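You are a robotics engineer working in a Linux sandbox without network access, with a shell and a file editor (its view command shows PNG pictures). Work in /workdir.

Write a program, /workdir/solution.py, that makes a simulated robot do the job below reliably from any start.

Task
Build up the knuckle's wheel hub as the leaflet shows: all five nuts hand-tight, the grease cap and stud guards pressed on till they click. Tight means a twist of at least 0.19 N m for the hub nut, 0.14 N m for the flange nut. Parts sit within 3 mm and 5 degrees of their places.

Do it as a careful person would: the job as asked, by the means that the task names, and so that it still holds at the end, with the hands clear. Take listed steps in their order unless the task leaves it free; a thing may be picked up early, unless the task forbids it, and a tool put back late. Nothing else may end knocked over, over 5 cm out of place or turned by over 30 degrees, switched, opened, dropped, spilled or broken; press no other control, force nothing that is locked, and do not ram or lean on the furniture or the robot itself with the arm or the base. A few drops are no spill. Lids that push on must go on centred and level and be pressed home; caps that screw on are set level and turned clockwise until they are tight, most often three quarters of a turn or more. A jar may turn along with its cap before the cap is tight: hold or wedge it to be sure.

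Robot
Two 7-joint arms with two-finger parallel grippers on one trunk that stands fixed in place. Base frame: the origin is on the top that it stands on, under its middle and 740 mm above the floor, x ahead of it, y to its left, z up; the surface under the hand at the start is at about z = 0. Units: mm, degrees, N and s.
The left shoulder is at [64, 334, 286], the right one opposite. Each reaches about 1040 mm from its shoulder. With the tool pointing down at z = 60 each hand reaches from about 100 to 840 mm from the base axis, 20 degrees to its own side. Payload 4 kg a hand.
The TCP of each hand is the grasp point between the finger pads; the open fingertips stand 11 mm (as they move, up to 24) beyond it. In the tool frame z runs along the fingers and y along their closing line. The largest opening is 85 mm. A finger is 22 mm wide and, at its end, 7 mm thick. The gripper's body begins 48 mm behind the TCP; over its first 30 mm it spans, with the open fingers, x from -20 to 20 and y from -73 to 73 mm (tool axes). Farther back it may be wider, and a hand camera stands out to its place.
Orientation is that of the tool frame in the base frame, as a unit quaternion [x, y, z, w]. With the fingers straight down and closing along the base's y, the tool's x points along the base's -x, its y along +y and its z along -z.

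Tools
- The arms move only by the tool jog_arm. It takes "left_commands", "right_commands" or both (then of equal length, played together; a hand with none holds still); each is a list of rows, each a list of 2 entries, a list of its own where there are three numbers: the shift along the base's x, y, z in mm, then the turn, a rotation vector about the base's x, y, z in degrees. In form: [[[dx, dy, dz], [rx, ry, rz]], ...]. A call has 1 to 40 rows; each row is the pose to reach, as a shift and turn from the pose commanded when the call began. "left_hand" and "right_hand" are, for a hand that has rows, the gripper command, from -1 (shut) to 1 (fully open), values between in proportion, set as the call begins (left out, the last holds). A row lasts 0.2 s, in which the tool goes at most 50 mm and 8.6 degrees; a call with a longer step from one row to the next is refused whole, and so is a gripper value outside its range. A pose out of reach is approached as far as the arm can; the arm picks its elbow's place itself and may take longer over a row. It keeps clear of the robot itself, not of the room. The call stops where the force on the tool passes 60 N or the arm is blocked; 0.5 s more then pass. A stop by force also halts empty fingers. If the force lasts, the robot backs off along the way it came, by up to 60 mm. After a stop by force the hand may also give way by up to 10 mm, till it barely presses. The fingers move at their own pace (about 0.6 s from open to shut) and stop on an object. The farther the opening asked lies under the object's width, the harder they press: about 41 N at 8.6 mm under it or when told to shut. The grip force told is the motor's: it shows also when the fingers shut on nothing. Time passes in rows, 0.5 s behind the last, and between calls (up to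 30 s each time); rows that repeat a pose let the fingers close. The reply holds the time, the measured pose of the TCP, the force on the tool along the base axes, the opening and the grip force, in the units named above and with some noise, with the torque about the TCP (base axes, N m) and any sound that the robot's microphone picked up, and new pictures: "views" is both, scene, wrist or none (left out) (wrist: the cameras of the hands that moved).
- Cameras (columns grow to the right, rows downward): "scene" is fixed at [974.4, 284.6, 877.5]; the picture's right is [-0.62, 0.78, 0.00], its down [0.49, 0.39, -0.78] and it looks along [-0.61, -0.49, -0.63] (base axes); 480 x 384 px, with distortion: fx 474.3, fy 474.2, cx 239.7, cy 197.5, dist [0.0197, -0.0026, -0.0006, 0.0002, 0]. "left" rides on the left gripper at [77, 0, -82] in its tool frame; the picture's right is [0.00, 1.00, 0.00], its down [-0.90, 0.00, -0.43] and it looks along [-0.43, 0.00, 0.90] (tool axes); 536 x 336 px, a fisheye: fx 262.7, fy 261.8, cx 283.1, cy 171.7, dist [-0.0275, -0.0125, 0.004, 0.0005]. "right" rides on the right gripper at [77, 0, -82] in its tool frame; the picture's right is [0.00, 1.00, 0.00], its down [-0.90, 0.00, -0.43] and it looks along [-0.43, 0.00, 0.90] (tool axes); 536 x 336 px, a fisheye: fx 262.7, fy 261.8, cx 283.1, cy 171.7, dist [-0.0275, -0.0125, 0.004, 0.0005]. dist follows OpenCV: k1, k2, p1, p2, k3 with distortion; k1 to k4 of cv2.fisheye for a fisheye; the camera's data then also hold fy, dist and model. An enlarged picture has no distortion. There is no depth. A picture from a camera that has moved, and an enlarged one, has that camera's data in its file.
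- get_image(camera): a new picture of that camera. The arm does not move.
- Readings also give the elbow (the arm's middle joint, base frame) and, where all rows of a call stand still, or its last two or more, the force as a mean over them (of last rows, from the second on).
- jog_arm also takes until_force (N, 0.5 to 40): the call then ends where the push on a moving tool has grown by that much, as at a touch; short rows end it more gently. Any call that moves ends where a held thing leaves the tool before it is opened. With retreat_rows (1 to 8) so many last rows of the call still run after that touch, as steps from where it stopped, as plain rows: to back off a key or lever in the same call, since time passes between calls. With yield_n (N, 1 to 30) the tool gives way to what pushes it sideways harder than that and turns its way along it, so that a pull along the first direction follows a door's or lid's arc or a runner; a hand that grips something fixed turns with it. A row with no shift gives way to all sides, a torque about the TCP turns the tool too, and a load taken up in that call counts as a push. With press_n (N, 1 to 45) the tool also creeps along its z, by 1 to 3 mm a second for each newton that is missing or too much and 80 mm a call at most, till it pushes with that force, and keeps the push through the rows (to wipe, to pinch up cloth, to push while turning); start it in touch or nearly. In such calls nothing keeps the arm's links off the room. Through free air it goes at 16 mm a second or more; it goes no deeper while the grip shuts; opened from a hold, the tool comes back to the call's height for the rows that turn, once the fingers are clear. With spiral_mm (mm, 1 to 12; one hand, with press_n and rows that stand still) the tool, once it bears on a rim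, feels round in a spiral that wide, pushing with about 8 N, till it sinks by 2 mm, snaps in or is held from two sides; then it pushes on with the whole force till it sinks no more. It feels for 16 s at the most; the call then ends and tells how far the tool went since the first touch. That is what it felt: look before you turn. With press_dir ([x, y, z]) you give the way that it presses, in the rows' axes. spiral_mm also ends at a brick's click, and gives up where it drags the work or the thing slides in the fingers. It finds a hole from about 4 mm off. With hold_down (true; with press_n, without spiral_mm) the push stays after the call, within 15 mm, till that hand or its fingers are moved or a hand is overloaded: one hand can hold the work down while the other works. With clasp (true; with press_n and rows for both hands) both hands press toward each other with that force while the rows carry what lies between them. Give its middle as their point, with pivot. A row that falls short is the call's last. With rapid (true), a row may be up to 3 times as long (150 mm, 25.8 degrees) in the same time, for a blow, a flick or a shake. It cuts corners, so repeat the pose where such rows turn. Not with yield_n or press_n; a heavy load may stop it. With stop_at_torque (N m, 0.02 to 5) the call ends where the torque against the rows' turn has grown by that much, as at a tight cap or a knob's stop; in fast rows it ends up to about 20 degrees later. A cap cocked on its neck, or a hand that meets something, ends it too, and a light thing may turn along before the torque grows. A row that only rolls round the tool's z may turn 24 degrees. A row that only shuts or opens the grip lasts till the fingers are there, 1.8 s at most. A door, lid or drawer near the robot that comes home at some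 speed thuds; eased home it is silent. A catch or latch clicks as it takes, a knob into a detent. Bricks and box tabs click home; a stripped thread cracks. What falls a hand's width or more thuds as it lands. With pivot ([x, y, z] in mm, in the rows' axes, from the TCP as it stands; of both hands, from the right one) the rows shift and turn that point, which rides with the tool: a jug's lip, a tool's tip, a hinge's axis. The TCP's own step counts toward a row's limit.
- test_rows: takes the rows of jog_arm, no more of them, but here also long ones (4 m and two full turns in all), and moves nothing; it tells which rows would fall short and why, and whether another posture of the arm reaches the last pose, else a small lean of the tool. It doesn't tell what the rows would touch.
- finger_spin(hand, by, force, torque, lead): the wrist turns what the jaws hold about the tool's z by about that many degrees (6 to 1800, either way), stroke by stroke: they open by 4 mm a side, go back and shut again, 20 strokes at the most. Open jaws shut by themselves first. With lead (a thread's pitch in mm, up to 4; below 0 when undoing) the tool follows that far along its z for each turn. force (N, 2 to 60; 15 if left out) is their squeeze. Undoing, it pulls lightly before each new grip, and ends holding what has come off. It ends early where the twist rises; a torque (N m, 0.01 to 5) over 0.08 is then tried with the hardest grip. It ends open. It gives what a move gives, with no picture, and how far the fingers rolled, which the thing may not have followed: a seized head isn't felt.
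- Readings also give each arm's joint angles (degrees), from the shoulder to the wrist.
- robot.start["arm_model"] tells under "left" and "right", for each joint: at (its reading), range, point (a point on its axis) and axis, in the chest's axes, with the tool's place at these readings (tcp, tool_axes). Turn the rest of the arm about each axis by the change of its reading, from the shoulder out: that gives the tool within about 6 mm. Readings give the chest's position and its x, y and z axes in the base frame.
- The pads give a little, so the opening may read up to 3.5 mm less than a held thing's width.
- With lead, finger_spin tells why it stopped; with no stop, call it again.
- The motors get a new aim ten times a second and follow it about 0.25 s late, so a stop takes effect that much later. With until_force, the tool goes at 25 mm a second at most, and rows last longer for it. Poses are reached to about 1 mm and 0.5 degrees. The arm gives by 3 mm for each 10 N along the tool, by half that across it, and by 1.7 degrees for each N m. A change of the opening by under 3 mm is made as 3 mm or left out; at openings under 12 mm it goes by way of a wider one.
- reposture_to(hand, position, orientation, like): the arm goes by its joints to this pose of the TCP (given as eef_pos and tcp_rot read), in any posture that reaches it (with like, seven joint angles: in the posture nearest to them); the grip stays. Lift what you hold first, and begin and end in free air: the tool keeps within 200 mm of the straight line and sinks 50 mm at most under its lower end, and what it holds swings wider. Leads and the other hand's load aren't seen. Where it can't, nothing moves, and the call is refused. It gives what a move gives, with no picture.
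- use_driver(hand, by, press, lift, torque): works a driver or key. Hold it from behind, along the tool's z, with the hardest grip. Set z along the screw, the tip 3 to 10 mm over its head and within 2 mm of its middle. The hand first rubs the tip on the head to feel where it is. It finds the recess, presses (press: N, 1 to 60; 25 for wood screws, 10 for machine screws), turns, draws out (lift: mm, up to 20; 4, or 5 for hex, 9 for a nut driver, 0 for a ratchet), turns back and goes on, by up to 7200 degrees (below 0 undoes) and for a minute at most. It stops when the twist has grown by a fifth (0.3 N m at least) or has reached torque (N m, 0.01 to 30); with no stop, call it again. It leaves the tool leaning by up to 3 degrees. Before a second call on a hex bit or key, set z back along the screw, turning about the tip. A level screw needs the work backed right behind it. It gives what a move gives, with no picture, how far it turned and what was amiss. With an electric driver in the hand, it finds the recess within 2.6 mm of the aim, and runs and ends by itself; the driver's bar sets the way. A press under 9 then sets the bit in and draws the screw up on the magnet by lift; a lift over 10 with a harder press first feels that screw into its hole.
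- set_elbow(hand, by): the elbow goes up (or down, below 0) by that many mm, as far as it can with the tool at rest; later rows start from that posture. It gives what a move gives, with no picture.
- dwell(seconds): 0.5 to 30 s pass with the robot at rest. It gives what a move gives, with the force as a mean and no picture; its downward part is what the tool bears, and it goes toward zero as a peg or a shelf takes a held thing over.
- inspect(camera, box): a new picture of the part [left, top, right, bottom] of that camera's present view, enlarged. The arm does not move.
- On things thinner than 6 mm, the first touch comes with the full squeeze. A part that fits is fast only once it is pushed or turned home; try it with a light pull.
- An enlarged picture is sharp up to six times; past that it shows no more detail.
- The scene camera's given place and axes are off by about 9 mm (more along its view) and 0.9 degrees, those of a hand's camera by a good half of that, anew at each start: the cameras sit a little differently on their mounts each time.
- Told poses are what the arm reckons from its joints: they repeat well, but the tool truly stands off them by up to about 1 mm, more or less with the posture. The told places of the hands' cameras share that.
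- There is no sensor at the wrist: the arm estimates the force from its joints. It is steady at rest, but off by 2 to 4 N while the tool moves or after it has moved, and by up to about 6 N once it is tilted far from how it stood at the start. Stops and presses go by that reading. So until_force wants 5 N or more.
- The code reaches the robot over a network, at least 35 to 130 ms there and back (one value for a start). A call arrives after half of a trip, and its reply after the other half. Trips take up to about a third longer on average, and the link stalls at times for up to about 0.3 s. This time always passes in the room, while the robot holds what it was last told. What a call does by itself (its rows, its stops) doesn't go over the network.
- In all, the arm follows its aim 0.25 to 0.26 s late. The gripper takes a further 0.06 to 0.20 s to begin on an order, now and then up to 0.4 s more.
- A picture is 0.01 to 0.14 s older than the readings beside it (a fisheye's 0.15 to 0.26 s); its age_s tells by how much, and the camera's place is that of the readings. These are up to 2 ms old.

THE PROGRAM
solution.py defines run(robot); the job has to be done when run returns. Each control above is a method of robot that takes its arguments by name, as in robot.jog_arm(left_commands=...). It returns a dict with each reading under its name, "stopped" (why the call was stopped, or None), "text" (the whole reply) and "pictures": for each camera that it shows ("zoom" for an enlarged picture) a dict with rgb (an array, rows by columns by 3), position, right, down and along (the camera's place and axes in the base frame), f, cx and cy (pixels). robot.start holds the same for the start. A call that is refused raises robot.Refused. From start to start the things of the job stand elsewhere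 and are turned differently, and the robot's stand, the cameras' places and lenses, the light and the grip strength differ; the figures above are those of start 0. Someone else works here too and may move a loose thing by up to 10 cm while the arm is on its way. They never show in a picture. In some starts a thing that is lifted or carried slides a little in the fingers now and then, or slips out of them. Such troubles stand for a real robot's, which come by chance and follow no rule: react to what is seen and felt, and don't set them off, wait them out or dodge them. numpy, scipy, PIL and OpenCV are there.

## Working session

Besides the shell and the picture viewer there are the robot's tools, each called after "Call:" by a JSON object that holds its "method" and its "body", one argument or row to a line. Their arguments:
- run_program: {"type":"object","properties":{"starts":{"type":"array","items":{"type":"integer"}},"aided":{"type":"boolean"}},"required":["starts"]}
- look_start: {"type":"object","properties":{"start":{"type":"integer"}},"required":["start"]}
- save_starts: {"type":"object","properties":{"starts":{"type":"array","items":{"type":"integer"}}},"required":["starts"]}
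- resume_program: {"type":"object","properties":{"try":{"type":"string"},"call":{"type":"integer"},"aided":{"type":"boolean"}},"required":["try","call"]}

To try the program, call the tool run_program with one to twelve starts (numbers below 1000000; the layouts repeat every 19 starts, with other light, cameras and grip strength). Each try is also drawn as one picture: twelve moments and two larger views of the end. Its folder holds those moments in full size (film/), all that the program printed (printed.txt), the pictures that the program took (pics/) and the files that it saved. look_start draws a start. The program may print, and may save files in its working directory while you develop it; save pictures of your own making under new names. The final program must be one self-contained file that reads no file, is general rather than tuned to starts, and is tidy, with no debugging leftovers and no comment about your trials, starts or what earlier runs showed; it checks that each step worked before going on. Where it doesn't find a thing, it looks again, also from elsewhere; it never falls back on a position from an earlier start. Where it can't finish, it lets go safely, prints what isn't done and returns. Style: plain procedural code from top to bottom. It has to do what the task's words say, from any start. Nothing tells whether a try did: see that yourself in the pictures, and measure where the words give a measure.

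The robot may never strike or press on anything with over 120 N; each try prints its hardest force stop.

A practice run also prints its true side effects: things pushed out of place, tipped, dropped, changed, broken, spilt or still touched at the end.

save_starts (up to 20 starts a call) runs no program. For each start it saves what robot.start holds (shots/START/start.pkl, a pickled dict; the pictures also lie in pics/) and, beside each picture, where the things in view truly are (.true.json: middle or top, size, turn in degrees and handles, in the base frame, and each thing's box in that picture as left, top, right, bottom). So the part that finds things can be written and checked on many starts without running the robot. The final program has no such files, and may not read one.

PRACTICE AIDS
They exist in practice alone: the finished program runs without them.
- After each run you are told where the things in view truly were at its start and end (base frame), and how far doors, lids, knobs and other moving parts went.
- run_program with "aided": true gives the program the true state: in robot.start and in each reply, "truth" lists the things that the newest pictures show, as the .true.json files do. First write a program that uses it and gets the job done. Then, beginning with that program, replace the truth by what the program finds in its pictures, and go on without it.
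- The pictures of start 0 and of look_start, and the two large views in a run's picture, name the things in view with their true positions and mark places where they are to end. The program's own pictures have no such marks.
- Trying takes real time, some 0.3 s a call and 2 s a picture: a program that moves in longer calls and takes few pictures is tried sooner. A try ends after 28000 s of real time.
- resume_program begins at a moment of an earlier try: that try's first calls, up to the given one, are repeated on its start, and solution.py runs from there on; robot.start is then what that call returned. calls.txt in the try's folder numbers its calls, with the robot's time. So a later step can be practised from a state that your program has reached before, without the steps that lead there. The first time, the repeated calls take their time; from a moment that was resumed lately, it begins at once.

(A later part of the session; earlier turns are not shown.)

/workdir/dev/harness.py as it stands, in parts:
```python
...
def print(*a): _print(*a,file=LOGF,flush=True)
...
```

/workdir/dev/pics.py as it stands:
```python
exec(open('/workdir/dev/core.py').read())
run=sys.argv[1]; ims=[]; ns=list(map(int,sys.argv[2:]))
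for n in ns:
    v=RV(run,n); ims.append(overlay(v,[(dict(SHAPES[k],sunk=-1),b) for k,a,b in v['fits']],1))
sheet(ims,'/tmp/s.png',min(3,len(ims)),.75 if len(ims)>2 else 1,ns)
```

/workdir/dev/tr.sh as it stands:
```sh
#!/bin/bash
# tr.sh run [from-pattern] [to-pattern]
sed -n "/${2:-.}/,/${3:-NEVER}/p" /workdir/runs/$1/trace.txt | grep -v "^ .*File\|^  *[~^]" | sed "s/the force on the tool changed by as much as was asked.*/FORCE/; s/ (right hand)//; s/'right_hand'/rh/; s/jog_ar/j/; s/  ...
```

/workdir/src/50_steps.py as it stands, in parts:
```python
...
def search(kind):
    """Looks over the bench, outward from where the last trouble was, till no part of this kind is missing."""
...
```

View /tmp/s1.png

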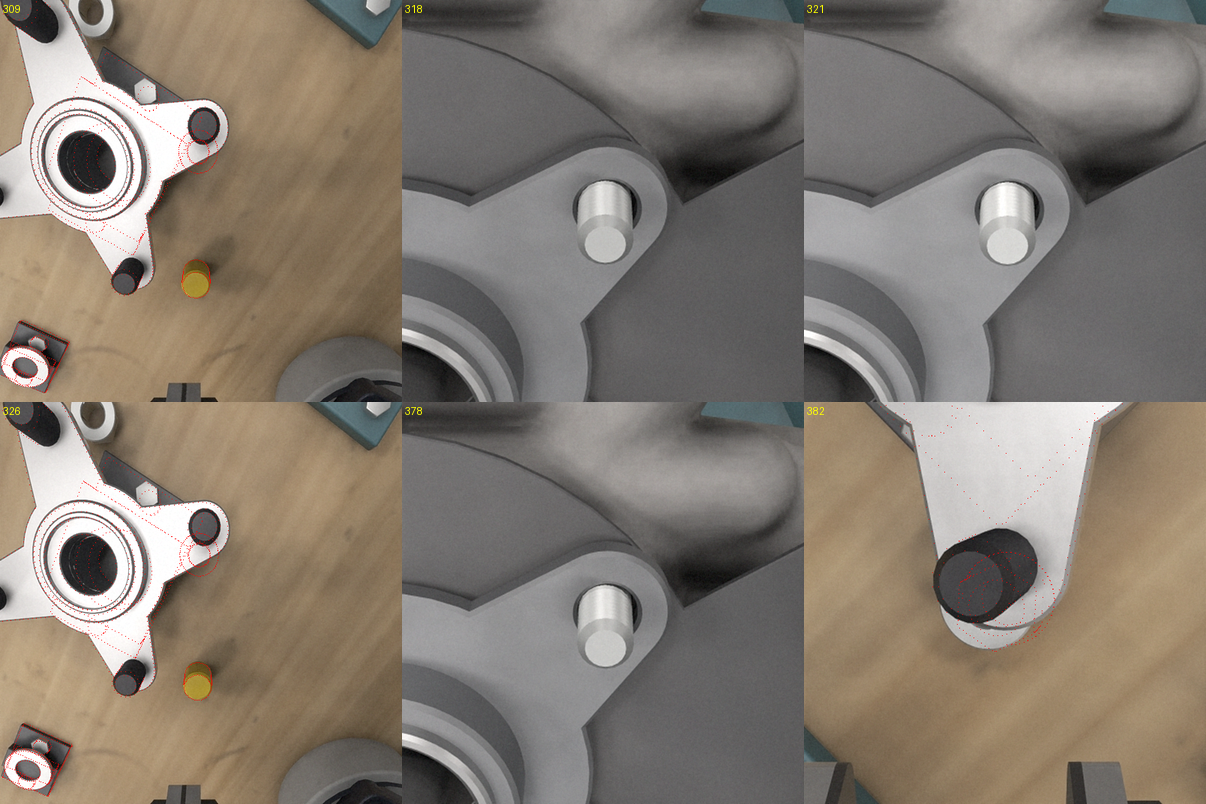

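View /tmp/s.png

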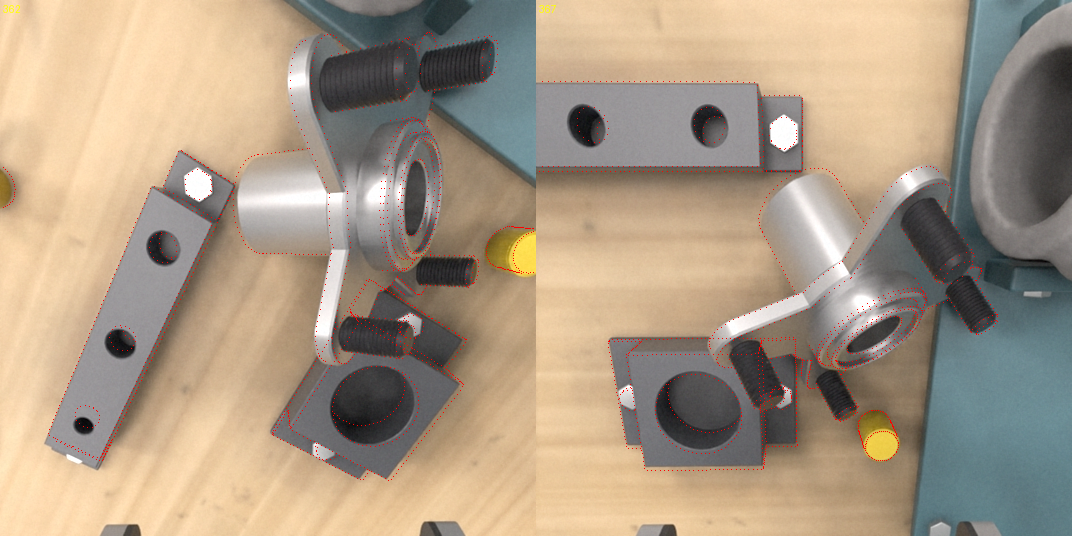

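```bash
cd /workdir; python3 dev/pics.py 026_start63 292 297; cp /tmp/s.png /tmp/s1.png; python3 dev/pics.py 026_start73 288; python3 - <<'E'
import cv2,numpy as np
a=cv2.imread('/tmp/s1.png');b=cv2.imread('/tmp/s.png');cv2.imwrite('/tmp/s.png',cv2.resize(np.hstack([a,b[:a.shape[0],:536]]),None,fx=.8,fy=.8))
E
dev/tr.sh 026_start63 "^291 " "^296 " | cut -c1-130;  dev/tr.sh 026_start73 "^287 " "^291 " | cut -c1-130; grep -h -A12 "PICK flange nut\|PICK hub nut" runs/02[26]_*/trace.txt | grep "PICK\|INHAND\|hand': -1.0" | sed 's/\[ */[/g; s/  */ /g' | python3 -c "
import sys,re
out=[];c=None
for l in sys.stdin:
    if 'PICK' in l: c=[l.split()[1][0],int(re.search(r'slant (\d+)',l)[1])]; out.append(c)
    elif 'INHAND' in l and len(c)==4 and 'shift' in l: c.append(re.search(r'shift \[(.*?)\]',l)[1]+' q'+l.split()[-1])
    elif '-1.0}' in l and len(c)==2: c+= [float(re.search(r't\d+ \[(.*?)\]',l)[1].split()[2]),float(re.search(r'op (\S+)',l)[1])]
print(len(out),sum(c[1]==0 for c in out)); print(' | '.join(' '.join(map(str,c)) for c in sorted(out) if c[1]>12 and len(c)>2))
"
```

```text
291 j 16 {rh: -0.32} t1107 [173.8 -148.5 118.] F [0.8 -0.2 0.3] op 29.2 0 q3 -8 
292 look
293 j 5 t1113 [179. -158.8 49.8] F [-0.6 2.2 0.1] op 29.2 0 q3 0 
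294 j 3 {'until_force': 14} t1114 [178.7 -159. 29.9] F [0.2 0.5 1.6] op 29.2 0 q3 2 
295 j 1 {rh: -1.0} t1116 [178.5 -158.6 30.4] F [-0.4 1. 2.3] op 18.0 25 q3 2 
296 j 3 t1117 [178.6 -159.4 59.] F [1.2 0.5 -1.2] op 17.6 24 q3 -2 
287 j 16 {rh: -0.32} t755 [155. -145.8 119.5] F [-0.1 -1.5 -0.3] op 29.2 0 q3 -9 
288 look
289 j 5 t761 [156.8 -159.6 52.9] F [-2.1 -1.4 0.7] op 29.2 0 q3 -4 
290 j 3 {'until_force': 14} t763 [156.1 -158.9 33.5] F [-0.9 -2.6 1.] op 29.2 0 q3 -3 
291 j 1 {rh: -1.0} t765 [155.9 -156.7 36.7] F [-0.5 -1. 1.7] op 0.0 26 q3 -3 stopped in row 1: the held thing left the tool
119 71
f 15 26.9 17.2 -0.7 -0.1 -0.6 q0.67 | f 15 27.4 16.7 -0.6 0.1 -0.4 q0.66 | f 15 27.4 17.0 1.8 -0.1 5.  q0.55 | f 15 27.7 16.7 -0.7 -0.1 -0.6 q0.67 | f 15 28.3 16.8 -0. 0.1 -0.1 q0.69 | f 15 28.3 17.0 -0.9 0.1 -0.7 q0.51 | f 16 31.0 17.6 -0.4 -0.2 -0.5 q0.49 | f 19 37.5 5.6 | f 20 28.8 17.0 -0.7 -0. -0.5 q0.67 | f 20 29.0 16.6 -0.3 -0.1 -0.2 q0.65 | f 23 30.6 17.6 -1. -0.2 0.1 q0.47 | f 24 30.4 18.0 -3.2 0.3 -1.8 q0.34 | f 25 28.2 16.8 -1.7 -0.1 -1.3 q0.67 | f 25 32.7 16.6 -0.1 -0.1 -0.1 q0.64 | f 25 34.5 17.0 -1.4 -0. -0.8 q0.43 | f 26 36.7 0.0 | f 30 28.0 16.7 -0.2 -0.1 -0.1 q0.67 | f 30 28.5 17.1 -0.6 0.2 -0.4 q0.65 | f 30 28.6 17.2 -1. -0.2 -0.7 q0.67 | f 30 28.8 16.9 -1.2 0.1 -0.3 q0.69 | f 30 29.0 17.3 0. 0. -0. q0.61 | f 30 29.2 17.2 -0.4 -0. -0.1 q0.65 | f 30 29.5 0.0 | f 35 28.3 17.2 -0.5 0. -0.5 q0.60 | f 35 28.5 17.2 -1.1 -0.3 -0.5 q0.62 | f 37 27.9 19.6 -0.8 0.2 -0.5 q0.67 | f 37 32.3 17.6 -4.7 0.1 5.7 q0.37 | f 40 28.6 17.2 -0.4 -0.2 -0.3 q0.58 | h 15 26.4 24.0 -1.1 -0.1 -0.8 q0.67 | h 15 26.6 26.8 -1. 0.1 -0.7 q0.66 | h 15 26.9 24.1 -1.2 0. -0.6 q0.73 | h 20 27.2 24.1 -1.2 -0. 0.3 q0.67 | h 20 27.3 24.1 0.1 0.1 0.5 q0.64 | h 20 27.8 24.0 -1.1 -0. 1.4 q0.63 | h 25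 27.0 0.0 | h 35 26.5 24.0 -2.2 -0.1 0.7 q0.66 | h 35 27.3 26.8 -1.3 0.1 -0.5 q0.67 | h 35 27.6 24.0 -0.7 -0. -0.5 q0.64
```

View /tmp/s.png

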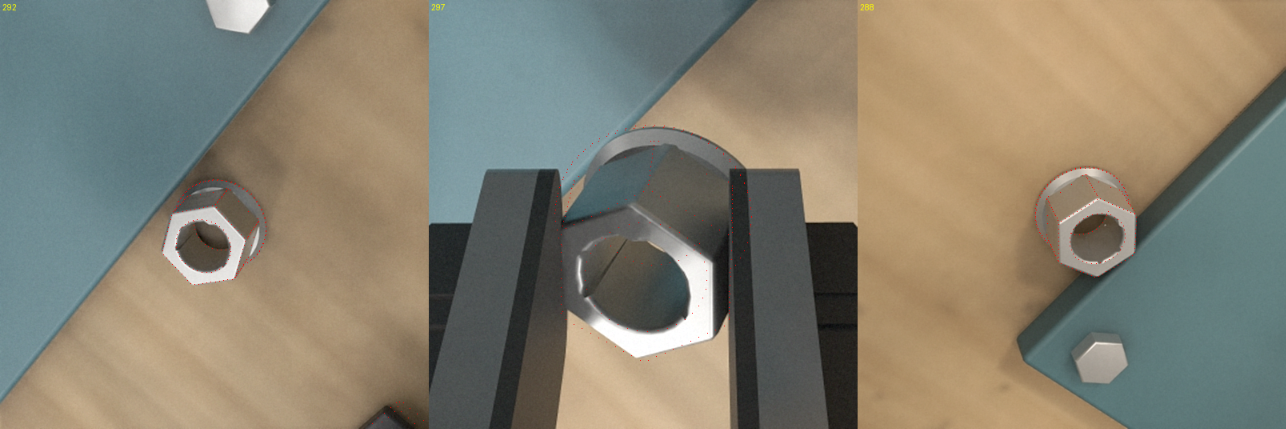

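```bash
cd /workdir; ls; wc -l src/*; cat src/00_head* src/02_frames* src/05_shapes* src/07_models*
```

```text
dev
pics
runs
shots
solution.py
src
start0
v
   27 src/00_head.py
   56 src/02_frames.py
  127 src/05_shapes.py
  124 src/07_models.py
  199 src/10_motion.py
  164 src/20_camera.py
   64 src/30_knuckle.py
  224 src/35_finding.py
  276 src/40_planning.py
  427 src/50_steps.py
   23 src/60_run.py
 1711 total
import re
from itertools import product

import cv2
import numpy as np
from scipy.ndimage import binary_erosion
from scipy.optimize import least_squares
from scipy.spatial import cKDTree
from scipy.spatial.distance import cdist
from scipy.spatial.transform import Rotation as Rot

X, Y, Z = np.eye(3)
FLIP = np.diag([1.0, -1.0, -1.0])

SHOULDER = {'left': np.array([60.0, 330.0, 285.7]), 'right': np.array([60.0, -330.0, 285.7])}
INWARD = {'left': -1, 'right': 1}
UPPER_ARM, FOREARM, WRIST_TO_TCP = 420.8, 314.4, 309.5
PERCH_HEIGHT = 454.0  # of the wrist over the shoulder
JOINT_LIMITS = np.array([175, 126, 175, 145, 175, 117, 175])

SPARE = 4.0  # kept free round the hand's body and the arm, unless nothing else helps

world = {'hand': 'right', 'spare': SPARE}
readings = {}
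things = []
fitted = []

# ---------------------------------------------------------------- frames

def turn(axis, degrees):
    """Rotation matrix about an axis."""
    axis = np.asarray(axis, float)
    return Rot.from_rotvec(axis / np.linalg.norm(axis) * degrees, degrees=True).as_matrix()


def frame(place=(0, 0, 0), axes=np.eye(3)):
    pose = np.eye(4)
    pose[:3, :3], pose[:3, 3] = axes, place
    return pose


def upright(x, y, z=0.0, yaw=0.0):
    return frame([x, y, z], turn(Z, yaw))


def facing_down(yaw, lean=0.0):
    """Tool axes with the camera toward yaw and the wrist leaning that way by lean."""
    return turn(Z, yaw) @ turn(Y, lean) @ FLIP


def shifted(pose, shift):
    return frame(pose[:3, 3] + shift, pose[:3, :3])


def placed(pose, points):
    return np.asarray(points, float) @ pose[:3, :3].T + pose[:3, 3]


def wrapped(degrees, period=360.0):
    return (degrees + period / 2) % period - period / 2


def heading(vector):
    return np.degrees(np.arctan2(vector[1], vector[0]))


def angle_between(a, b):
    return np.degrees(np.arctan2(np.linalg.norm(np.cross(a, b)), np.dot(a, b)))


def tipping(start, end):
    """The shortest rotation that takes one direction into another."""
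    axis = np.cross(start, end)
    if np.linalg.norm(axis) < 1e-9:
        axis = np.cross(start, X if abs(start[0]) < 0.9 else Y)
    return turn(axis, angle_between(start, end))


def gap(a, b):
    """Distance and angle between two poses."""
    return np.linalg.norm(a[:3, 3] - b[:3, 3]), np.degrees(Rot.from_matrix(a[:3, :3].T @ b[:3, :3]).magnitude())


# ---------------------------------------------------------------- shapes

def lathe(profile, at=(0, 0)):
    """A round piece from (radius, height) pairs, bottom to top."""
    radii, heights = np.array(profile, float).T
    return dict(at=np.array(at, float), radii=radii, heights=heights)


def rod(radius, low, high, at=(0, 0)):
    return lathe([(radius, low), (radius, high)], at)


def prism(corners, low, high):
    """An upright piece over the convex hull of the corners."""
    corners = cv2.convexHull(np.array(corners, np.float32))[:, 0].astype(float)
    sides = np.roll(corners, -1, 0) - corners
    normals = sides[:, ::-1] * [1, -1] / np.linalg.norm(sides, axis=1)[:, None]
    return dict(corners=corners, normals=normals, limits=(normals * corners).sum(1), heights=np.array([low, high], float))


def block(x0, x1, y0, y1, low, high):
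    return prism([(x0, y0), (x1, y0), (x1, y1), (x0, y1)], low, high)


def circle(radius, count, at=(0, 0), first=0.0, span=None):
    angles = np.radians(first + (np.arange(count) * 360 / count if span is None else np.linspace(0, span, count)))
    return np.array(at) + radius * np.stack([np.cos(angles), np.sin(angles)], 1)


def four(x, y):
    return [(x, y), (-x, y), (-x, -y), (x, -y)]


def within(piece, points):
    z = points[..., 2]
    hit = (z >= piece['heights'][0]) & (z <= piece['heights'][-1])
    flat = points[hit][:, :2]
    if 'radii' in piece:
        hit[hit] = np.hypot(*(flat - piece['at']).T) <= np.interp(z[hit], piece['heights'], piece['radii'])
    else:
        hit[hit] = (flat @ piece['normals'].T <= piece['limits']).all(1)
    return hit


def solid_at(shape, points):
    hit = np.any([within(piece, points) for piece in shape['pieces']], 0)
    for hole in shape['holes']:
        hit[hit] = ~within(hole, points[hit])
    return hit


def lumps_of(piece):
    """A piece as convex lumps, each given by its corners."""
    if 'radii' not in piece:
        return [np.array([(*c, z) for z in piece['heights'] for c in piece['corners']])]
    rims = [[(*c, z) for c in circle(r, 24, piece['at'])] for r, z in zip(piece['radii'], piece['heights'])]
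    return [np.array(a + b) for a, b in zip(rims, rims[1:]) if a[0][2] < b[0][2]]


def lines_of(piece, spacing):
    """Points on the rims and corners of a piece, each with its tangent."""
    rows = []
    if 'radii' in piece:
        for radius, z in zip(piece['radii'], piece['heights']):
            rows += [(*(piece['at'] + radius * c), z, -c[1], c[0], 0)
                     for c in circle(1, max(16, int(2 * np.pi * radius / spacing)), first=z)]
        return np.array(rows)
    low, high = piece['heights']
    for k, (a, b) in enumerate(zip(piece['corners'], np.roll(piece['corners'], -1, 0))):
        length = np.linalg.norm(b - a)
        count = max(1, round(length / spacing))
        rows += [(*(a + (b - a) * (i + 0.5) / count), z, *((b - a) / length), 0) for i in range(count) for z in (low, high)]
        if piece['normals'][k] @ piece['normals'][k - 1] < 0.8:
            rows += [(*a, z, 0, 0, 1) for z in np.arange(low + spacing / 2, high, spacing)]
    return np.array(rows)


def make_shape(pieces, holes=(), spacing=1.0, **facts):
    """A solid with its creases, and a cloud of points that fills it."""
    shape = dict(pieces=pieces, holes=holes, spacing=spacing, **facts)
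    lines = np.vstack([lines_of(piece, spacing) for piece in [*pieces, *holes]])
    points, tangents = lines[:, :3], lines[:, 3:]
    across = np.cross(tangents, np.where(np.abs(tangents[:, 2:]) > 0.9, X, Z))
    ring = circle(1, 24, first=7.5)
    around = ring[:, :1, None] * across + ring[:, 1:, None] * np.cross(tangents, across)
    full = solid_at(shape, points + 0.15 * around)
    share = full.mean(0)
    crease = (share > 0.1) & (share < 0.9) & (np.abs(share - 0.5) > 0.06)
    outward = (around * ~full[..., None]).sum(0)[crease]
    shape['creases'] = points[crease], tangents[crease], outward / np.linalg.norm(outward, axis=1)[:, None]
    shape['lumps'] = [lump for piece in pieces for lump in lumps_of(piece)]
    shape['hull'] = np.vstack(shape['lumps'])
    low, high = shape['hull'].min(0), shape['hull'].max(0)
    cell = np.minimum(np.minimum(4.0, 2 * spacing), (high - low) / 10)
    lattice = np.stack(np.meshgrid(*[np.arange(a + c / 2, b, c) for a, b, c in zip(low, high, cell)]), -1)
    inside = solid_at(shape, lattice)
    shape['filling'] = lattice[inside]
    skin = np.vstack([shape['creases'][0], lattice[inside & ~binary_erosion(inside)]])
    shape['skin'] = skin[np.unique(np.round(skin / (1.5 * spacing + 0.5)), axis=0, return_index=True)[1]]
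    shape['painted'] = shape['filling'][shape['filling'][:, 2] > shape.get('bare', 0)]
    shape['middle'], shape['size'] = (low + high) / 2, high - low
    return shape


def edges_from(shape, eye):
    """The creases and outlines that an eye (in the shape's frame) sees, as points and tangents."""
    points, tangents, outward = ([part] for part in shape['creases'])
    for piece in shape['pieces']:
        if 'radii' not in piece:
            continue
        toward = eye[:2] - piece['at']
        for k in np.flatnonzero(np.diff(piece['radii']) == 0):
            radius = piece['radii'][k]
            z = np.arange(piece['heights'][k] + shape['spacing'] / 2, piece['heights'][k + 1], shape['spacing'])
            if radius >= np.linalg.norm(toward):
                continue
            spread = np.degrees(np.arccos(radius / np.linalg.norm(toward)))
            for side in circle(1, 2, first=heading(toward) - spread, span=2 * spread):
                points.append(np.c_[np.tile(piece['at'] + radius * side, (len(z), 1)), z])
                tangents.append(np.tile(Z, (len(z), 1)))
                outward.append(np.tile([*side, 0], (len(z), 1)))
    points, tangents, outward = np.vstack(points), np.vstack(tangents), np.vstack(outward)
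    rays = (eye - points) / np.linalg.norm(eye - points, axis=1)[:, None]
    steps = np.r_[np.geomspace(0.3, 10, 16), np.arange(13, 0.8 * np.linalg.norm(shape['size']), 3)]
    seen = ~solid_at(shape, points + 0.12 * outward + steps[:, None, None] * rays).any(0)
    seen &= (np.abs((rays * tangents).sum(1)) < 0.97) & (points[:, 2] >= shape.get('sunk', -1))
    return points[seen], tangents[seen]

# ---------------------------------------------------------------- the things of the job

def eared(radius, ears, ear_radius, root, low, high):
    """A round flange with tapering ears."""
    return [rod(radius, low, high)] + [
        prism([*circle(ear_radius, 20, at), *circle(root, 2, first=heading(at) + 90)], low, high) for at in ears]


def hexagon(across_flats, low, high, at=(0, 0), first=0.0):
    return prism(circle(across_flats / np.sqrt(3), 6, at, first), low, high)


def mirrored(corners, low, high):
    return prism(corners + [(-x, y) for x, y in corners], low, high)


def bolted(half_x, half_y):
    """The foot plate of a fixture with its two bolts."""
    return [block(-half_x, half_x, -half_y, half_y, 0, 4)] + [rod(5.4, 4, 8, (0, s * (half_y - 7.6))) for s in (1, -1)]


STUDS = four(36, 43)
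WHEEL_STUDS = four(34.6, 34.6)
EARS = [(90, 66), (90, -62)]

# A part's frame has z along its axis, pointing up once it is fitted. "rests" are the tilts at which it can lie
# on the bench; "period" is the turn after which it looks the same (0 for round parts).
SHAPES = {
    'bush': make_shape(
        [lathe([(4.6, 0), (5.6, 1), (5.6, 20), (10, 20), (10, 29.2), (9.2, 30)])], [rod(3.2, 0, 30)],
        colour='gold', rests=(0, 78, 90, 180), period=0),
    'sensor': make_shape(
        [lathe([(3.7, 0), (3.7, 14), (8, 14), (8, 26.4), (6, 28), (6, 38)])], [rod(3.8, 30, 38)],
        colour='blue', bare=14, rests=(0, 90, 180), period=0),
    'shield': make_shape(
        [rod(68, 0, 2), prism([(0, 0), *circle(99.2, 33, first=50, span=160)], 0, 16)],
        [rod(39, 0, 2), rod(96.8, 2, 16)] + [rod(5.7, 0, 2, at[::-1]) for at in STUDS], 2.5,
        colour='grey', rests=(0,), period=360),
    'bearing': make_shape(
        [lathe([(31, 0), (31, 25.3), (26, 25.3), (26, 43), (25.2, 44), (21.7, 44), (21.7, 47.2), (21.1, 48)])]
        + eared(39, [at[::-1] for at in STUDS], 12, 24, 25.3, 30.6),
        [rod(18.5, 0, 48)] + [rod(5.7, 25.3, 30.6, at[::-1]) for at in STUDS], 2.0,
        colour='grey', rests=(0, 180), period=180),
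    'flange nut': make_shape(
        [lathe([(10.5, 0), (10.5, 0.5), (8.4, 2.4)]), hexagon(16.6, 1.5, 13, first=30)], [rod(6, 0, 13)],
        colour='grey', rests=(0, 90, 180), period=60),
    'seal': make_shape([rod(28.5, 0, 8)], [rod(22, 0, 8)], 2.0, colour='red', rests=(0,), period=0),
    'hub': make_shape(
        [lathe([(18, 0), (18, 48), (23, 48), (23, 61.7), (22.2, 62.5), (19, 62.5), (19, 66)])]
        + eared(30.1, WHEEL_STUDS, 10.4, 19.8, 48, 54.4) + [lathe([(6, 54), (6, 74.4), (4.6, 76.2)], at) for at in WHEEL_STUDS],
        [rod(11.5, 0, 64.3), rod(17.2, 64.3, 66)], 2.0, colour='grey', rests=(0, 57, 180), period=90),
    'washer': make_shape([rod(16, 0, 3)], [rod(8.5, 0, 3)], 1.5, colour='bright', rests=(0,), period=0),
    'hub nut': make_shape([hexagon(24, 0, 13, first=30)], [rod(8.6, 0, 13)], colour='gold', rests=(0, 90), period=60),
    'cap': make_shape(
        [lathe([(21.6, 0), (21.6, 21), (20, 24)])], [rod(19.6, 0, 20)], 1.5, colour='grey', rests=(0, 90, 180), period=0),
    'guard': make_shape(
        [lathe([(8.6, 0), (8.6, 23), (8, 25)])], [rod(6, 0, 22)], colour='yellow', rests=(0, 90, 180), period=0),
    'hub holder': make_shape(
        [block(-28, 28, -28, 28, 4, 28)] + bolted(28, 44), [rod(19.3, 4, 28)], 2.0,
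        colour='grey', rests=(0,), period=180, level=4.0),
    'rack': make_shape(
        [block(-13, 13, -60, 60, 4, 27)] + bolted(13, 76), [rod(5.5, 7, 27, (0, y)) for y in (-42, 0, 42)], 2.0,
        colour='grey', rests=(0,), period=180),
    'washer rest': make_shape(
        [block(-15, 15, -7, 7, 4, 12)] + bolted(17.5, 24), [], 1.5,
        colour='grey', rests=(0,), period=180, level=12.0),
}
NUTS = ('flange nut', 'hub nut')
FIXTURES = ('hub holder', 'rack', 'washer rest')

SPINDLE = make_shape([lathe([(11, 232), (11, 271), (8, 275.8), (8, 290.3), (6.6, 292)])]
                     + [lathe([(5, 232), (5, 250.2), (3.6, 252)], at) for at in STUDS])
PLATE = make_shape([block(-190, 68, -139, 126, 0, 10)], spacing=3.0)
KNUCKLE = make_shape(
    [rod(7, 10, 16, (x, y)) for x in (-178, 57) for y in (-126, 113)]
    + [rod(25, 10, 150), rod(15, 10, 165, (25, -115)), block(-58, 58, 68, 110, 10, 42), rod(60, 226, 229),
       mirrored([(14, 129), (30, 122), (42, 95), (42, 55)], 40, 80), mirrored([(30, 120), (47, 106), (52, 30)], 80, 104),
       mirrored([(42, 113), (55, 95), (56, 20)], 104, 135), mirrored([(48, 105), (57, 90), (60, 0)], 135, 170),
       prism([(-56, 94), (56, 94), (80, 50), (80, -60), (55, -80), (-66, -80), (-75, -20)], 150, 224),
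       prism([(-149, -62), (-149, -100), (-60, -85), (-60, 5)], 150, 195),
       prism([(-112, -48), (-100, -74), (-60, -80), (-60, 0)], 195, 214),
       prism([(-40, -85), (55, -75), (50, -143), (5, -143)], 160, 216)]
    + [rod(16, 186, 224, at) for at in EARS], spacing=3.0)
TRUNK = make_shape(
    [rod(54, 0, 85), block(-110, 76, -37, 37, 80, 108), rod(25, 100, 800, (8, 0))]
    + [lathe([(48, 0), (48, 150), (72, 210), (72, 340)], at[:2]) for at in SHOULDER.values()], spacing=4.0)
IDLE_ARM = make_shape([rod(70, 55, 300)], spacing=12.0)

# How a part is held: the height of the fingertips on it from above, the height at which it is held from the side,
# its width, and the places (x, y, turn of the hand).
ALL_ROUND = [(0, 0, yaw) for yaw in range(0, 360, 15)]
GRIPS = {
    'bush': (21, 27, 20, ALL_ROUND),
    'sensor': (14.5, 22, 16, ALL_ROUND),
    'shield': (3.5, 11, 3, [(*at, heading(at) + side) for at in circle(98, 7, first=85, span=90) for side in (90, -90)]),
    'bearing': (32, 39, 52, ALL_ROUND),
    'flange nut': (2.5, 9, 19, ALL_ROUND),
    'seal': (1.0, 5, 57, ALL_ROUND),
    'hub': (55.5, 30, 46, ALL_ROUND),
    'washer': (-2, 0, 32, ALL_ROUND),
    'hub nut': (2, 9, 26, ALL_ROUND),
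    'cap': (3, 14, 43, ALL_ROUND),
    'guard': (3, 15, 17, ALL_ROUND),
}
PINCH = 13
BENCH = np.array([[-50.0, -990.0], [512.0, 390.0]])


def tip_reach(width):
    """How far the fingertips stand beyond the TCP at this opening."""
    return 24.2 - 0.94 * (57.15 - np.sqrt(57.15 ** 2 - (width / 2 - 4.9) ** 2))


def gripper_boxes(width):
    """The hand as boxes in the tool frame: low and high corners."""
    half, tip = width / 2, tip_reach(width)
    finger = [(11, half, half + 7, tip - 38, tip), (11, half, half + 13.5, tip - 46, tip - 6),
              (15, half - 1, half + 26, tip - 50, tip - 39), (16, half - 1, min(half + 43, 74), tip - 66, tip - 45),
              (20, half - 1, min(half + 58, 74), -80, tip - 64)]
    boxes = [[(-x, min(s * a, s * b), low), (x, max(s * a, s * b), high)] for x, a, b, low, high in finger for s in (1, -1)]
    return np.array(boxes + [[(-20, -45, -102), (20, 45, -48)], [(-56, -20, -125), (-20, 20, -84)],
                             [(30, -24, -130), (101, 24, -84)], [(30, -48, -180), (82, 48, -148)]])
```

```bash
cd /workdir; cat src/10_motion* src/20_camera*
```

```text
# ---------------------------------------------------------------- moving the working arm

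def act(control, **arguments):
    reply = getattr(world['robot'], control)(**arguments)
    readings.update(reply)
    for sound in re.findall('snap|click|pop', ' '.join(re.findall('heard:.*', reply['text']))):
        world['clicked'] = sound != 'pop'
    return reply


def reading(name):
    return readings[world['hand'] + '_' + name]


def tool():
    return frame(reading('eef_pos'), Rot.from_quat(reading('tcp_rot')).as_matrix())


def shoulder():
    return SHOULDER[world['hand']]


def wrist_of(pose):
    return pose[:3, 3] - WRIST_TO_TCP * pose[:3, 2]


def elbow_of(pose):
    """Where the elbow is when it is up."""
    reach = wrist_of(pose) - shoulder()
    length = min(np.linalg.norm(reach), UPPER_ARM + FOREARM - 1)
    lift = np.degrees(np.arccos((UPPER_ARM ** 2 + length ** 2 - FOREARM ** 2) / (2 * UPPER_ARM * length)))
    return shoulder() + UPPER_ARM * turn(np.cross(reach, Z), lift) @ reach / np.linalg.norm(reach)


def joints_for(pose):
    """Joint angles with the elbow up, and the least room to a joint limit in degrees."""
    side = INWARD[world['hand']]
    reach = wrist_of(pose) - shoulder()
    if not 200 < np.linalg.norm(reach) < UPPER_ARM + FOREARM - 12:
        return None, -90.0
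    upper = elbow_of(pose) - shoulder()
    swing, bend = heading(reach), angle_between(upper, reach - upper)
    pitch = angle_between(Z, reach) - angle_between(upper, reach)
    rest = (turn(Z, swing) @ turn(Y, pitch + bend)).T @ pose[:3, :3] @ turn(Z, 180)
    twist = wrapped(heading(rest[:, 2]), 180.0)
    rest = turn(Z, -twist) @ rest
    nod = np.degrees(np.arctan2(rest[0, 2], rest[2, 2]))
    roll = heading((turn(Y, -nod) @ rest)[:, 0])
    angles = np.array([side * swing, pitch, 0, bend, -side * twist, nod, -side * roll])
    return angles, min(np.min(JOINT_LIMITS - np.abs(angles)), nod - 12)


def arm_terms(pose):
    """A pose as the arm sees it: swing, reach and height of the wrist, lean and roll of the tool."""
    reach = wrist_of(pose) - shoulder()
    swing = heading(reach)
    axes = turn(Z, -swing) @ pose[:3, :3]
    lean = tipping(-Z, axes[:, 2])
    return np.array([swing, np.hypot(*reach[:2]), reach[2], *Rot.from_matrix(lean).as_rotvec()[:2],
                     heading((lean.T @ axes)[:, 0])])


def pose_from(terms):
    axes = turn(Z, terms[0]) @ Rot.from_rotvec([terms[3], terms[4], 0]).as_matrix() @ facing_down(terms[5])
    wrist = shoulder() + turn(Z, terms[0]) @ [terms[1], 0, terms[2]]
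    return frame(wrist + WRIST_TO_TCP * axes[:, 2], axes)


def perch(pose):
    """The upright pose above everything from which the tool comes down to this one."""
    swing, reach, _, _, _, roll = arm_terms(pose)
    side = INWARD[world['hand']]
    return pose_from([side * min(side * swing, 66), np.clip(reach, 250, 470), PERCH_HEIGHT, 0, 0, np.clip(roll, -160, 160)])


def parking():
    return pose_from([-55 * INWARD[world['hand']], 265, PERCH_HEIGHT, 0, 0, 0])


def line(start, end, step=40.0):
    """Poses along the straight way from start to end."""
    distance, angle = gap(start, end)
    count = int(max(1, np.ceil(distance / step), np.ceil(angle / 7)))
    spin = Rot.from_matrix(end[:3, :3] @ start[:3, :3].T).as_rotvec()
    return [frame(start[:3, 3] + (end[:3, 3] - start[:3, 3]) * k / count,
                  Rot.from_rotvec(spin * k / count).as_matrix() @ start[:3, :3]) for k in range(1, count + 1)]


def arc(start, end, step=40.0, straight=False):
    """Poses round the shoulder, or straight, from start to end; the last joint never passes its limit."""
    a, b = arm_terms(start), arm_terms(end)
    count = len(line(start, end, step))
    while True:
        poses = [start] + [pose_from(a + (b - a) * k / count) for k in range(1, count + 1)]
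        if straight:
            poses = [frame(at, pose[:3, :3]) for at, pose in zip(np.linspace(start[:3, 3], end[:3, 3], count + 1), poses)]
        excess = (np.array([gap(p, q) for p, q in zip(poses, poses[1:])]) / [1.1 * step, 7.7]).max()
        if excess <= 1:
            return poses[1:]
        count = int(np.ceil(count * excess))


def rows_for(start, poses):
    return [[(pose[:3, 3] - start[:3, 3]).tolist(),
             Rot.from_matrix(pose[:3, :3] @ start[:3, :3].T).as_rotvec(degrees=True).tolist()] for pose in poses]


def follow(poses, width=None, **options):
    """Takes the tool through the poses, with the jaws at that width. Gives why it stopped, or None."""
    if width is not None:
        options[world['hand'] + '_hand'] = float(np.clip(width / 42.5 - 1, -1, 1))
    start = tool()
    poses = line(start, poses[0]) + list(poses[1:])
    for first in range(0, len(poses), 40):
        part = poses[first:first + 40]
        if act('jog_arm', **{world['hand'] + '_commands': rows_for(start, part)}, **options)['stopped']:
            break
        start = part[-1]
    return readings['stopped']


def arrive(poses, width=None, within=1.5):
    """Follows a way through free air, and makes sure that the tool got to its end. Turning the tool makes
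    the elbow sag, so the way is taken in legs, with the elbow raised again before each."""
    turned = np.cumsum([gap(a, b)[1] for a, b in zip([tool()] + poses, poses)])
    legs = (turned / (turned[-1] + 1) * np.ceil((turned[-1] + 1) / 50)).astype(int)
    for leg in np.unique(legs):
        if np.linalg.norm(reading('elbow') - elbow_of(tool())) > 70:
            act('set_elbow', hand=world['hand'], by=200)
        stopped = follow([pose for pose, number in zip(poses, legs) if number == leg], width)
        if stopped:
            break
    for _ in range(2):
        distance, angle = gap(tool(), poses[-1])
        if stopped or distance > 25 or max(distance, 2 * angle) < within:
            break
        stopped = follow(poses[-1:] * 2)
    if stopped or gap(tool(), poses[-1])[0] > 6:
        raise RuntimeError(stopped or 'the hand fell short of its aim')


def set_jaws(width):
    follow([tool()], width)


def reposture(pose):
    act('reposture_to', hand=world['hand'], position=pose[:3, 3].tolist(),
        orientation=Rot.from_matrix(pose[:3, :3]).as_quat().tolist(), like=joints_for(pose)[0].tolist())


def ahead(way, pose):
    """The rest of a way, from its pose nearest to this one."""
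    return way[int(np.argmin([sum(gap(pose, other)) for other in way])):]


def index_at(way, distance):
    """The first pose of a way that lies so far from its low end."""
    return next(k for k, pose in enumerate(way) if gap(pose, way[0])[0] > distance)


def leave():
    """Goes back up the way by which the tool came down. A way runs from its low end to a perch."""
    rest = ahead(world['way'], tool())[1:] if world['way'] else []
    if rest:
        arrive(rest, within=5)


def swing_to(pose):
    """Goes to another perch. Long swings go by the joints, which keeps the elbow up."""
    leave()
    start, end = arm_terms(tool()), arm_terms(pose)
    count = int(abs(end[0] - start[0]) / 65) + 1
    if abs(end[0] - start[0]) > 25 or abs(reading('joint angles')[2]) > 12:
        for k in range(1, count + 1):
            reposture(pose_from(start + (end - start) * k / count))
    if max(gap(tool(), pose)) > 3:
        arrive(arc(tool(), pose), within=5)


def change_hand(hand):
    """Parks the working arm, and goes on with this one."""
    if hand != world['hand']:
        swing_to(parking())
        world['hand'] = hand
        world['way'] = []


def enter(way, end=0, width=None, within=1.5):
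    """Comes down a way as far as its pose with that index."""
    swing_to(way[-1])
    world['way'] = way
    arrive(way[end:][::-1], width, within)


def visit(pose):
    """Goes to a pose high over the bench."""
    enter([pose] + arc(pose, perch(pose)), within=5)

# ---------------------------------------------------------------- the hand's camera

def project(view, points):
    local = (points - view['pose'][:3, 3]) @ view['pose'][:3, :3]
    return view['centre'] + view['f'] * local[..., :2] / np.maximum(local[..., 2:], 1.0)


def outline_mask(view, point_sets, grow=2):
    mask = np.zeros(view['rgb'].shape[:2], np.uint8)
    for points in point_sets:
        pixels = (8 * np.clip(project(view, points), -3000, 3000)).round().astype(np.int32)
        cv2.fillConvexPoly(mask, cv2.convexHull(pixels), 1, shift=3)
    return cv2.dilate(mask, np.ones((2 * grow + 1,) * 2)) > 0


def shape_mask(view, shape, pose, grow=2):
    return outline_mask(view, [placed(pose, corners) for corners in shape['lumps']], grow)


def aim_view(view):
    """Sets the camera's pose from the mount, and masks the fingers."""
    view['pose'] = view['tool'] @ world['mount']
    corners = [[(x, y, z) for x in box[:, 0] for y in box[:, 1] for z in box[:, 2]]
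               for box in gripper_boxes(view['opening'])[:11]]
    view['fingers'] = outline_mask(view, [placed(view['tool'], box) for box in corners])


def make_view(picture, pose, width):
    tone = np.log(picture['rgb'].astype(np.float32) + 16)
    view = dict(rgb=picture['rgb'], tone=cv2.GaussianBlur(tone, (0, 0), 0.9), f=picture['f'],
                centre=np.array([picture['cx'], picture['cy']]), tool=pose, opening=width)
    aim_view(view)
    return view


def lookup(image, pixels, outside):
    column, row = np.round(pixels[..., 0]).astype(int), np.round(pixels[..., 1]).astype(int)
    inside = (column >= 2) & (row >= 2) & (column < image.shape[1] - 2) & (row < image.shape[0] - 2)
    return np.where(inside, image[row * inside, column * inside], outside)


def visible_edges(view, shape, pose, hidden):
    """The edges of a shape that show in a view, in the shape's frame, and their share of all that face it."""
    points, tangents = edges_from(shape, placed(np.linalg.inv(pose), view['pose'][:3, 3]))
    shown = ~lookup(hidden, project(view, placed(pose, points)), True)
    return points[shown], tangents[shown], shown.mean() if len(shown) else 0.0


def edge_pulls(view, pose, points, tangents, reach):
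    """For each edge point: how far across the nearest edge of the picture lies (pixels), how much that
    counts, and how the point's pixel moves with a shift of the point."""
    spots = placed(pose, points)
    pixels = project(view, spots)
    slopes = np.stack([(project(view, spots + 0.01 * axis) - pixels) / 0.01 for axis in (X, Y, Z)], 2)
    along = np.einsum('nij,nj->ni', slopes, tangents @ pose[:3, :3].T)
    normal = along[:, ::-1] * [1, -1] / np.linalg.norm(along, axis=1)[:, None]
    offsets = np.arange(-reach - 1, reach + 1.01, 0.5)
    probes = (pixels[:, None] + offsets[:, None] * normal[:, None]).astype(np.float32)
    sideways = (1.5 * normal[:, None, ::-1] * [1, -1]).astype(np.float32)
    tones = sum(cv2.remap(view['tone'], probes + k * sideways, None, cv2.INTER_LINEAR, borderMode=cv2.BORDER_REPLICATE)
                for k in (-1, 0, 1)) / 3
    steep = np.linalg.norm(tones[:, 2:] - tones[:, :-2], axis=2)
    before, here, after = steep[:, :-2], steep[:, 1:-1], steep[:, 2:]
    offsets = offsets[2:-2]
    merit = ((here >= before) & (here > after)) * np.minimum(here / 0.06, 1) * np.exp(-(offsets / reach) ** 2)
    best, rows = merit.argmax(1), np.arange(len(spots))
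    before, here, after = before[rows, best], here[rows, best], after[rows, best]
    fine = np.clip((before - after) / (2 * (before - 2 * here + after) - 1e-9), -1, 1)
    weight = (merit[rows, best] > 0) * np.clip((here - 0.015) / 0.05, 0, 1)
    return offsets[best] + 0.5 * fine, weight, np.einsum('ni,nij->nj', normal, slopes)


def nudged(pose, step, centre):
    """The pose after a small shift and a small turn (radians) about a centre."""
    spin = Rot.from_rotvec(step[3:]).as_matrix()
    return frame(centre + step[:3] + spin @ (pose[:3, 3] - centre), spin @ pose[:3, :3])


def fit(view, shape, pose, play, hidden, reach=2.5, axes=np.eye(3)):
    """Moves a shape onto its edges in the view. Play is how far it may be off, along and about the axes
    (mm, degrees); reach is how far edges are sought (mm). Gives the pose and the share of edges that agree."""
    scale = view['f'] / np.linalg.norm(placed(pose, shape['middle']) - view['pose'][:3, 3])
    freedom = np.kron(np.eye(2), axes) * np.r_[play[:3], np.radians(play[3:])]
    moved = np.zeros(6)
    for turn_count, pixels in enumerate(np.geomspace(max(reach * scale, 2.0), 1.5, 8)):
        if turn_count % 3 == 0:
            points, tangents, _ = visible_edges(view, shape, pose, hidden)
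        if len(points) < 12:
            return pose, 0.0
        centre = placed(pose, shape['middle'])
        pull, weight, slope = edge_pulls(view, pose, points, tangents, np.ceil(2 * pixels) / 2)
        rows = np.c_[slope, np.cross(placed(pose, points) - centre, slope)] @ freedom
        step = np.zeros(6)
        for _ in range(4):
            trust = 0.15 * weight / (1 + ((pull - rows @ step) / (0.4 * pixels)) ** 2)
            step = np.linalg.solve(rows.T @ (rows * trust[:, None]) + np.eye(6), rows.T @ (trust * pull) - moved)
        moved += step
        pose = nudged(pose, freedom @ step, centre)
    return pose, float(np.mean(weight * np.exp(-0.5 * (pull - rows @ step) ** 2)))


def grain(view):
    """The direction of the picture's edges as a double angle, as long as the edge is strong (1 at most)."""
    if 'grain' not in view:
        dx, dy = (cv2.Sobel(view['tone'], cv2.CV_32F, *order, scale=1 / 8) for order in ((1, 0), (0, 1)))
        energy = cv2.GaussianBlur(np.dstack([(dx * dx - dy * dy).sum(2), (2 * dx * dy).sum(2)]), (0, 0), 0.8)
        size = np.linalg.norm(energy, axis=2) + 1e-9
        view['grain'] = (energy[..., 0] + 1j * energy[..., 1]) / size * np.clip((np.sqrt(size) - 0.01) / 0.04, 0, 1)
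    return view['grain']


def sweep(view, shape, pose, shifts, hidden, spins=((0, 0, 0),), keep=20):
    """Tries a pose at many shifts and small turns (rotation vectors); gives the best poses and their scores."""
    centre, middle = shifts.mean(0), placed(pose, shape['middle'])
    points, tangents = edges_from(shape, placed(np.linalg.inv(shifted(pose, centre)), view['pose'][:3, 3]))
    chosen = np.random.default_rng(0).permutation(len(points))[:144]
    spins = np.radians(spins)
    turns = Rot.from_rotvec(spins).as_matrix().transpose(0, 2, 1)
    points = middle + (placed(pose, points[chosen]) - middle) @ turns
    along = project(view, points + centre + tangents[chosen] @ pose[:3, :3].T @ turns) - project(view, points + centre)
    wanted = -np.exp(-2j * np.arctan2(along[..., 1], along[..., 0]))
    field = np.where(hidden, np.nan, grain(view))
    spin, shift = np.divmod(np.arange(len(spins) * len(shifts)), len(shifts))
    total = np.zeros(len(spin))
    for first in range(0, len(chosen), 16):
        found = lookup(field, project(view, points[spin, first:first + 16] + shifts[shift, None]), np.nan)
        agree = np.maximum((found * wanted[spin, first:first + 16]).real, 0) ** 2 / (np.abs(found) + 1e-6)
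        total += np.nan_to_num(agree, nan=0.25).sum(1)
        best = np.argsort(-total)[:max(keep, len(total) // 3)]
        spin, shift, total = spin[best], shift[best], total[best]
    return ([nudged(pose, np.r_[shifts[j], spins[i]], middle) for i, j in zip(spin[:keep], shift[:keep])],
            total[:keep] / len(chosen))


def grid(centre, half, step):
    span = np.arange(-(half // step), half // step + 1) * step
    return np.stack(np.meshgrid(centre[0] + span, centre[1] + span, [0.0]), -1).reshape(-1, 3)


def camera_pose(aim, distance, axes, ray=(-0.3, 0.0, 0.954)):
    """The tool's pose from which the camera sees a point at that distance, along that ray of the tool."""
    return frame(aim - axes @ (world['mount'][:3, 3] + distance * np.array(ray)), axes)


def box_round(points, pose, least=30):
    """The part of the fisheye picture that holds the points."""
    lens = world['lens']
    local = placed(np.linalg.inv(pose @ world['mount']), points)
    off = np.hypot(local[:, 0], local[:, 1]) + 1e-9
    angle = np.arctan2(off, local[:, 2])
    bent = angle * np.polyval([*lens['dist'][::-1], 1], angle ** 2)
    pixels = [lens['cx'], lens['cy']] + local[:, :2] * (bent / off)[:, None] * [lens['f'], lens['fy']]
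    size = np.array(lens['rgb'].shape[1::-1])
    low, high = np.clip(pixels.min(0), 0, size), np.clip(pixels.max(0), 0, size)
    half = np.maximum((high - low) / 2, least)
    centre = np.clip((low + high) / 2, half, size - half)
    return [int(v) for v in (*(centre - half), *(centre + half))]


def look(points=None, box=None):
    """An enlarged picture of the right hand's camera that holds the points."""
    reply = act('inspect', camera='right', box=box or box_round(np.asarray(points), tool()))
    return make_view(reply['pictures']['zoom'], tool(), reading('opening'))
```

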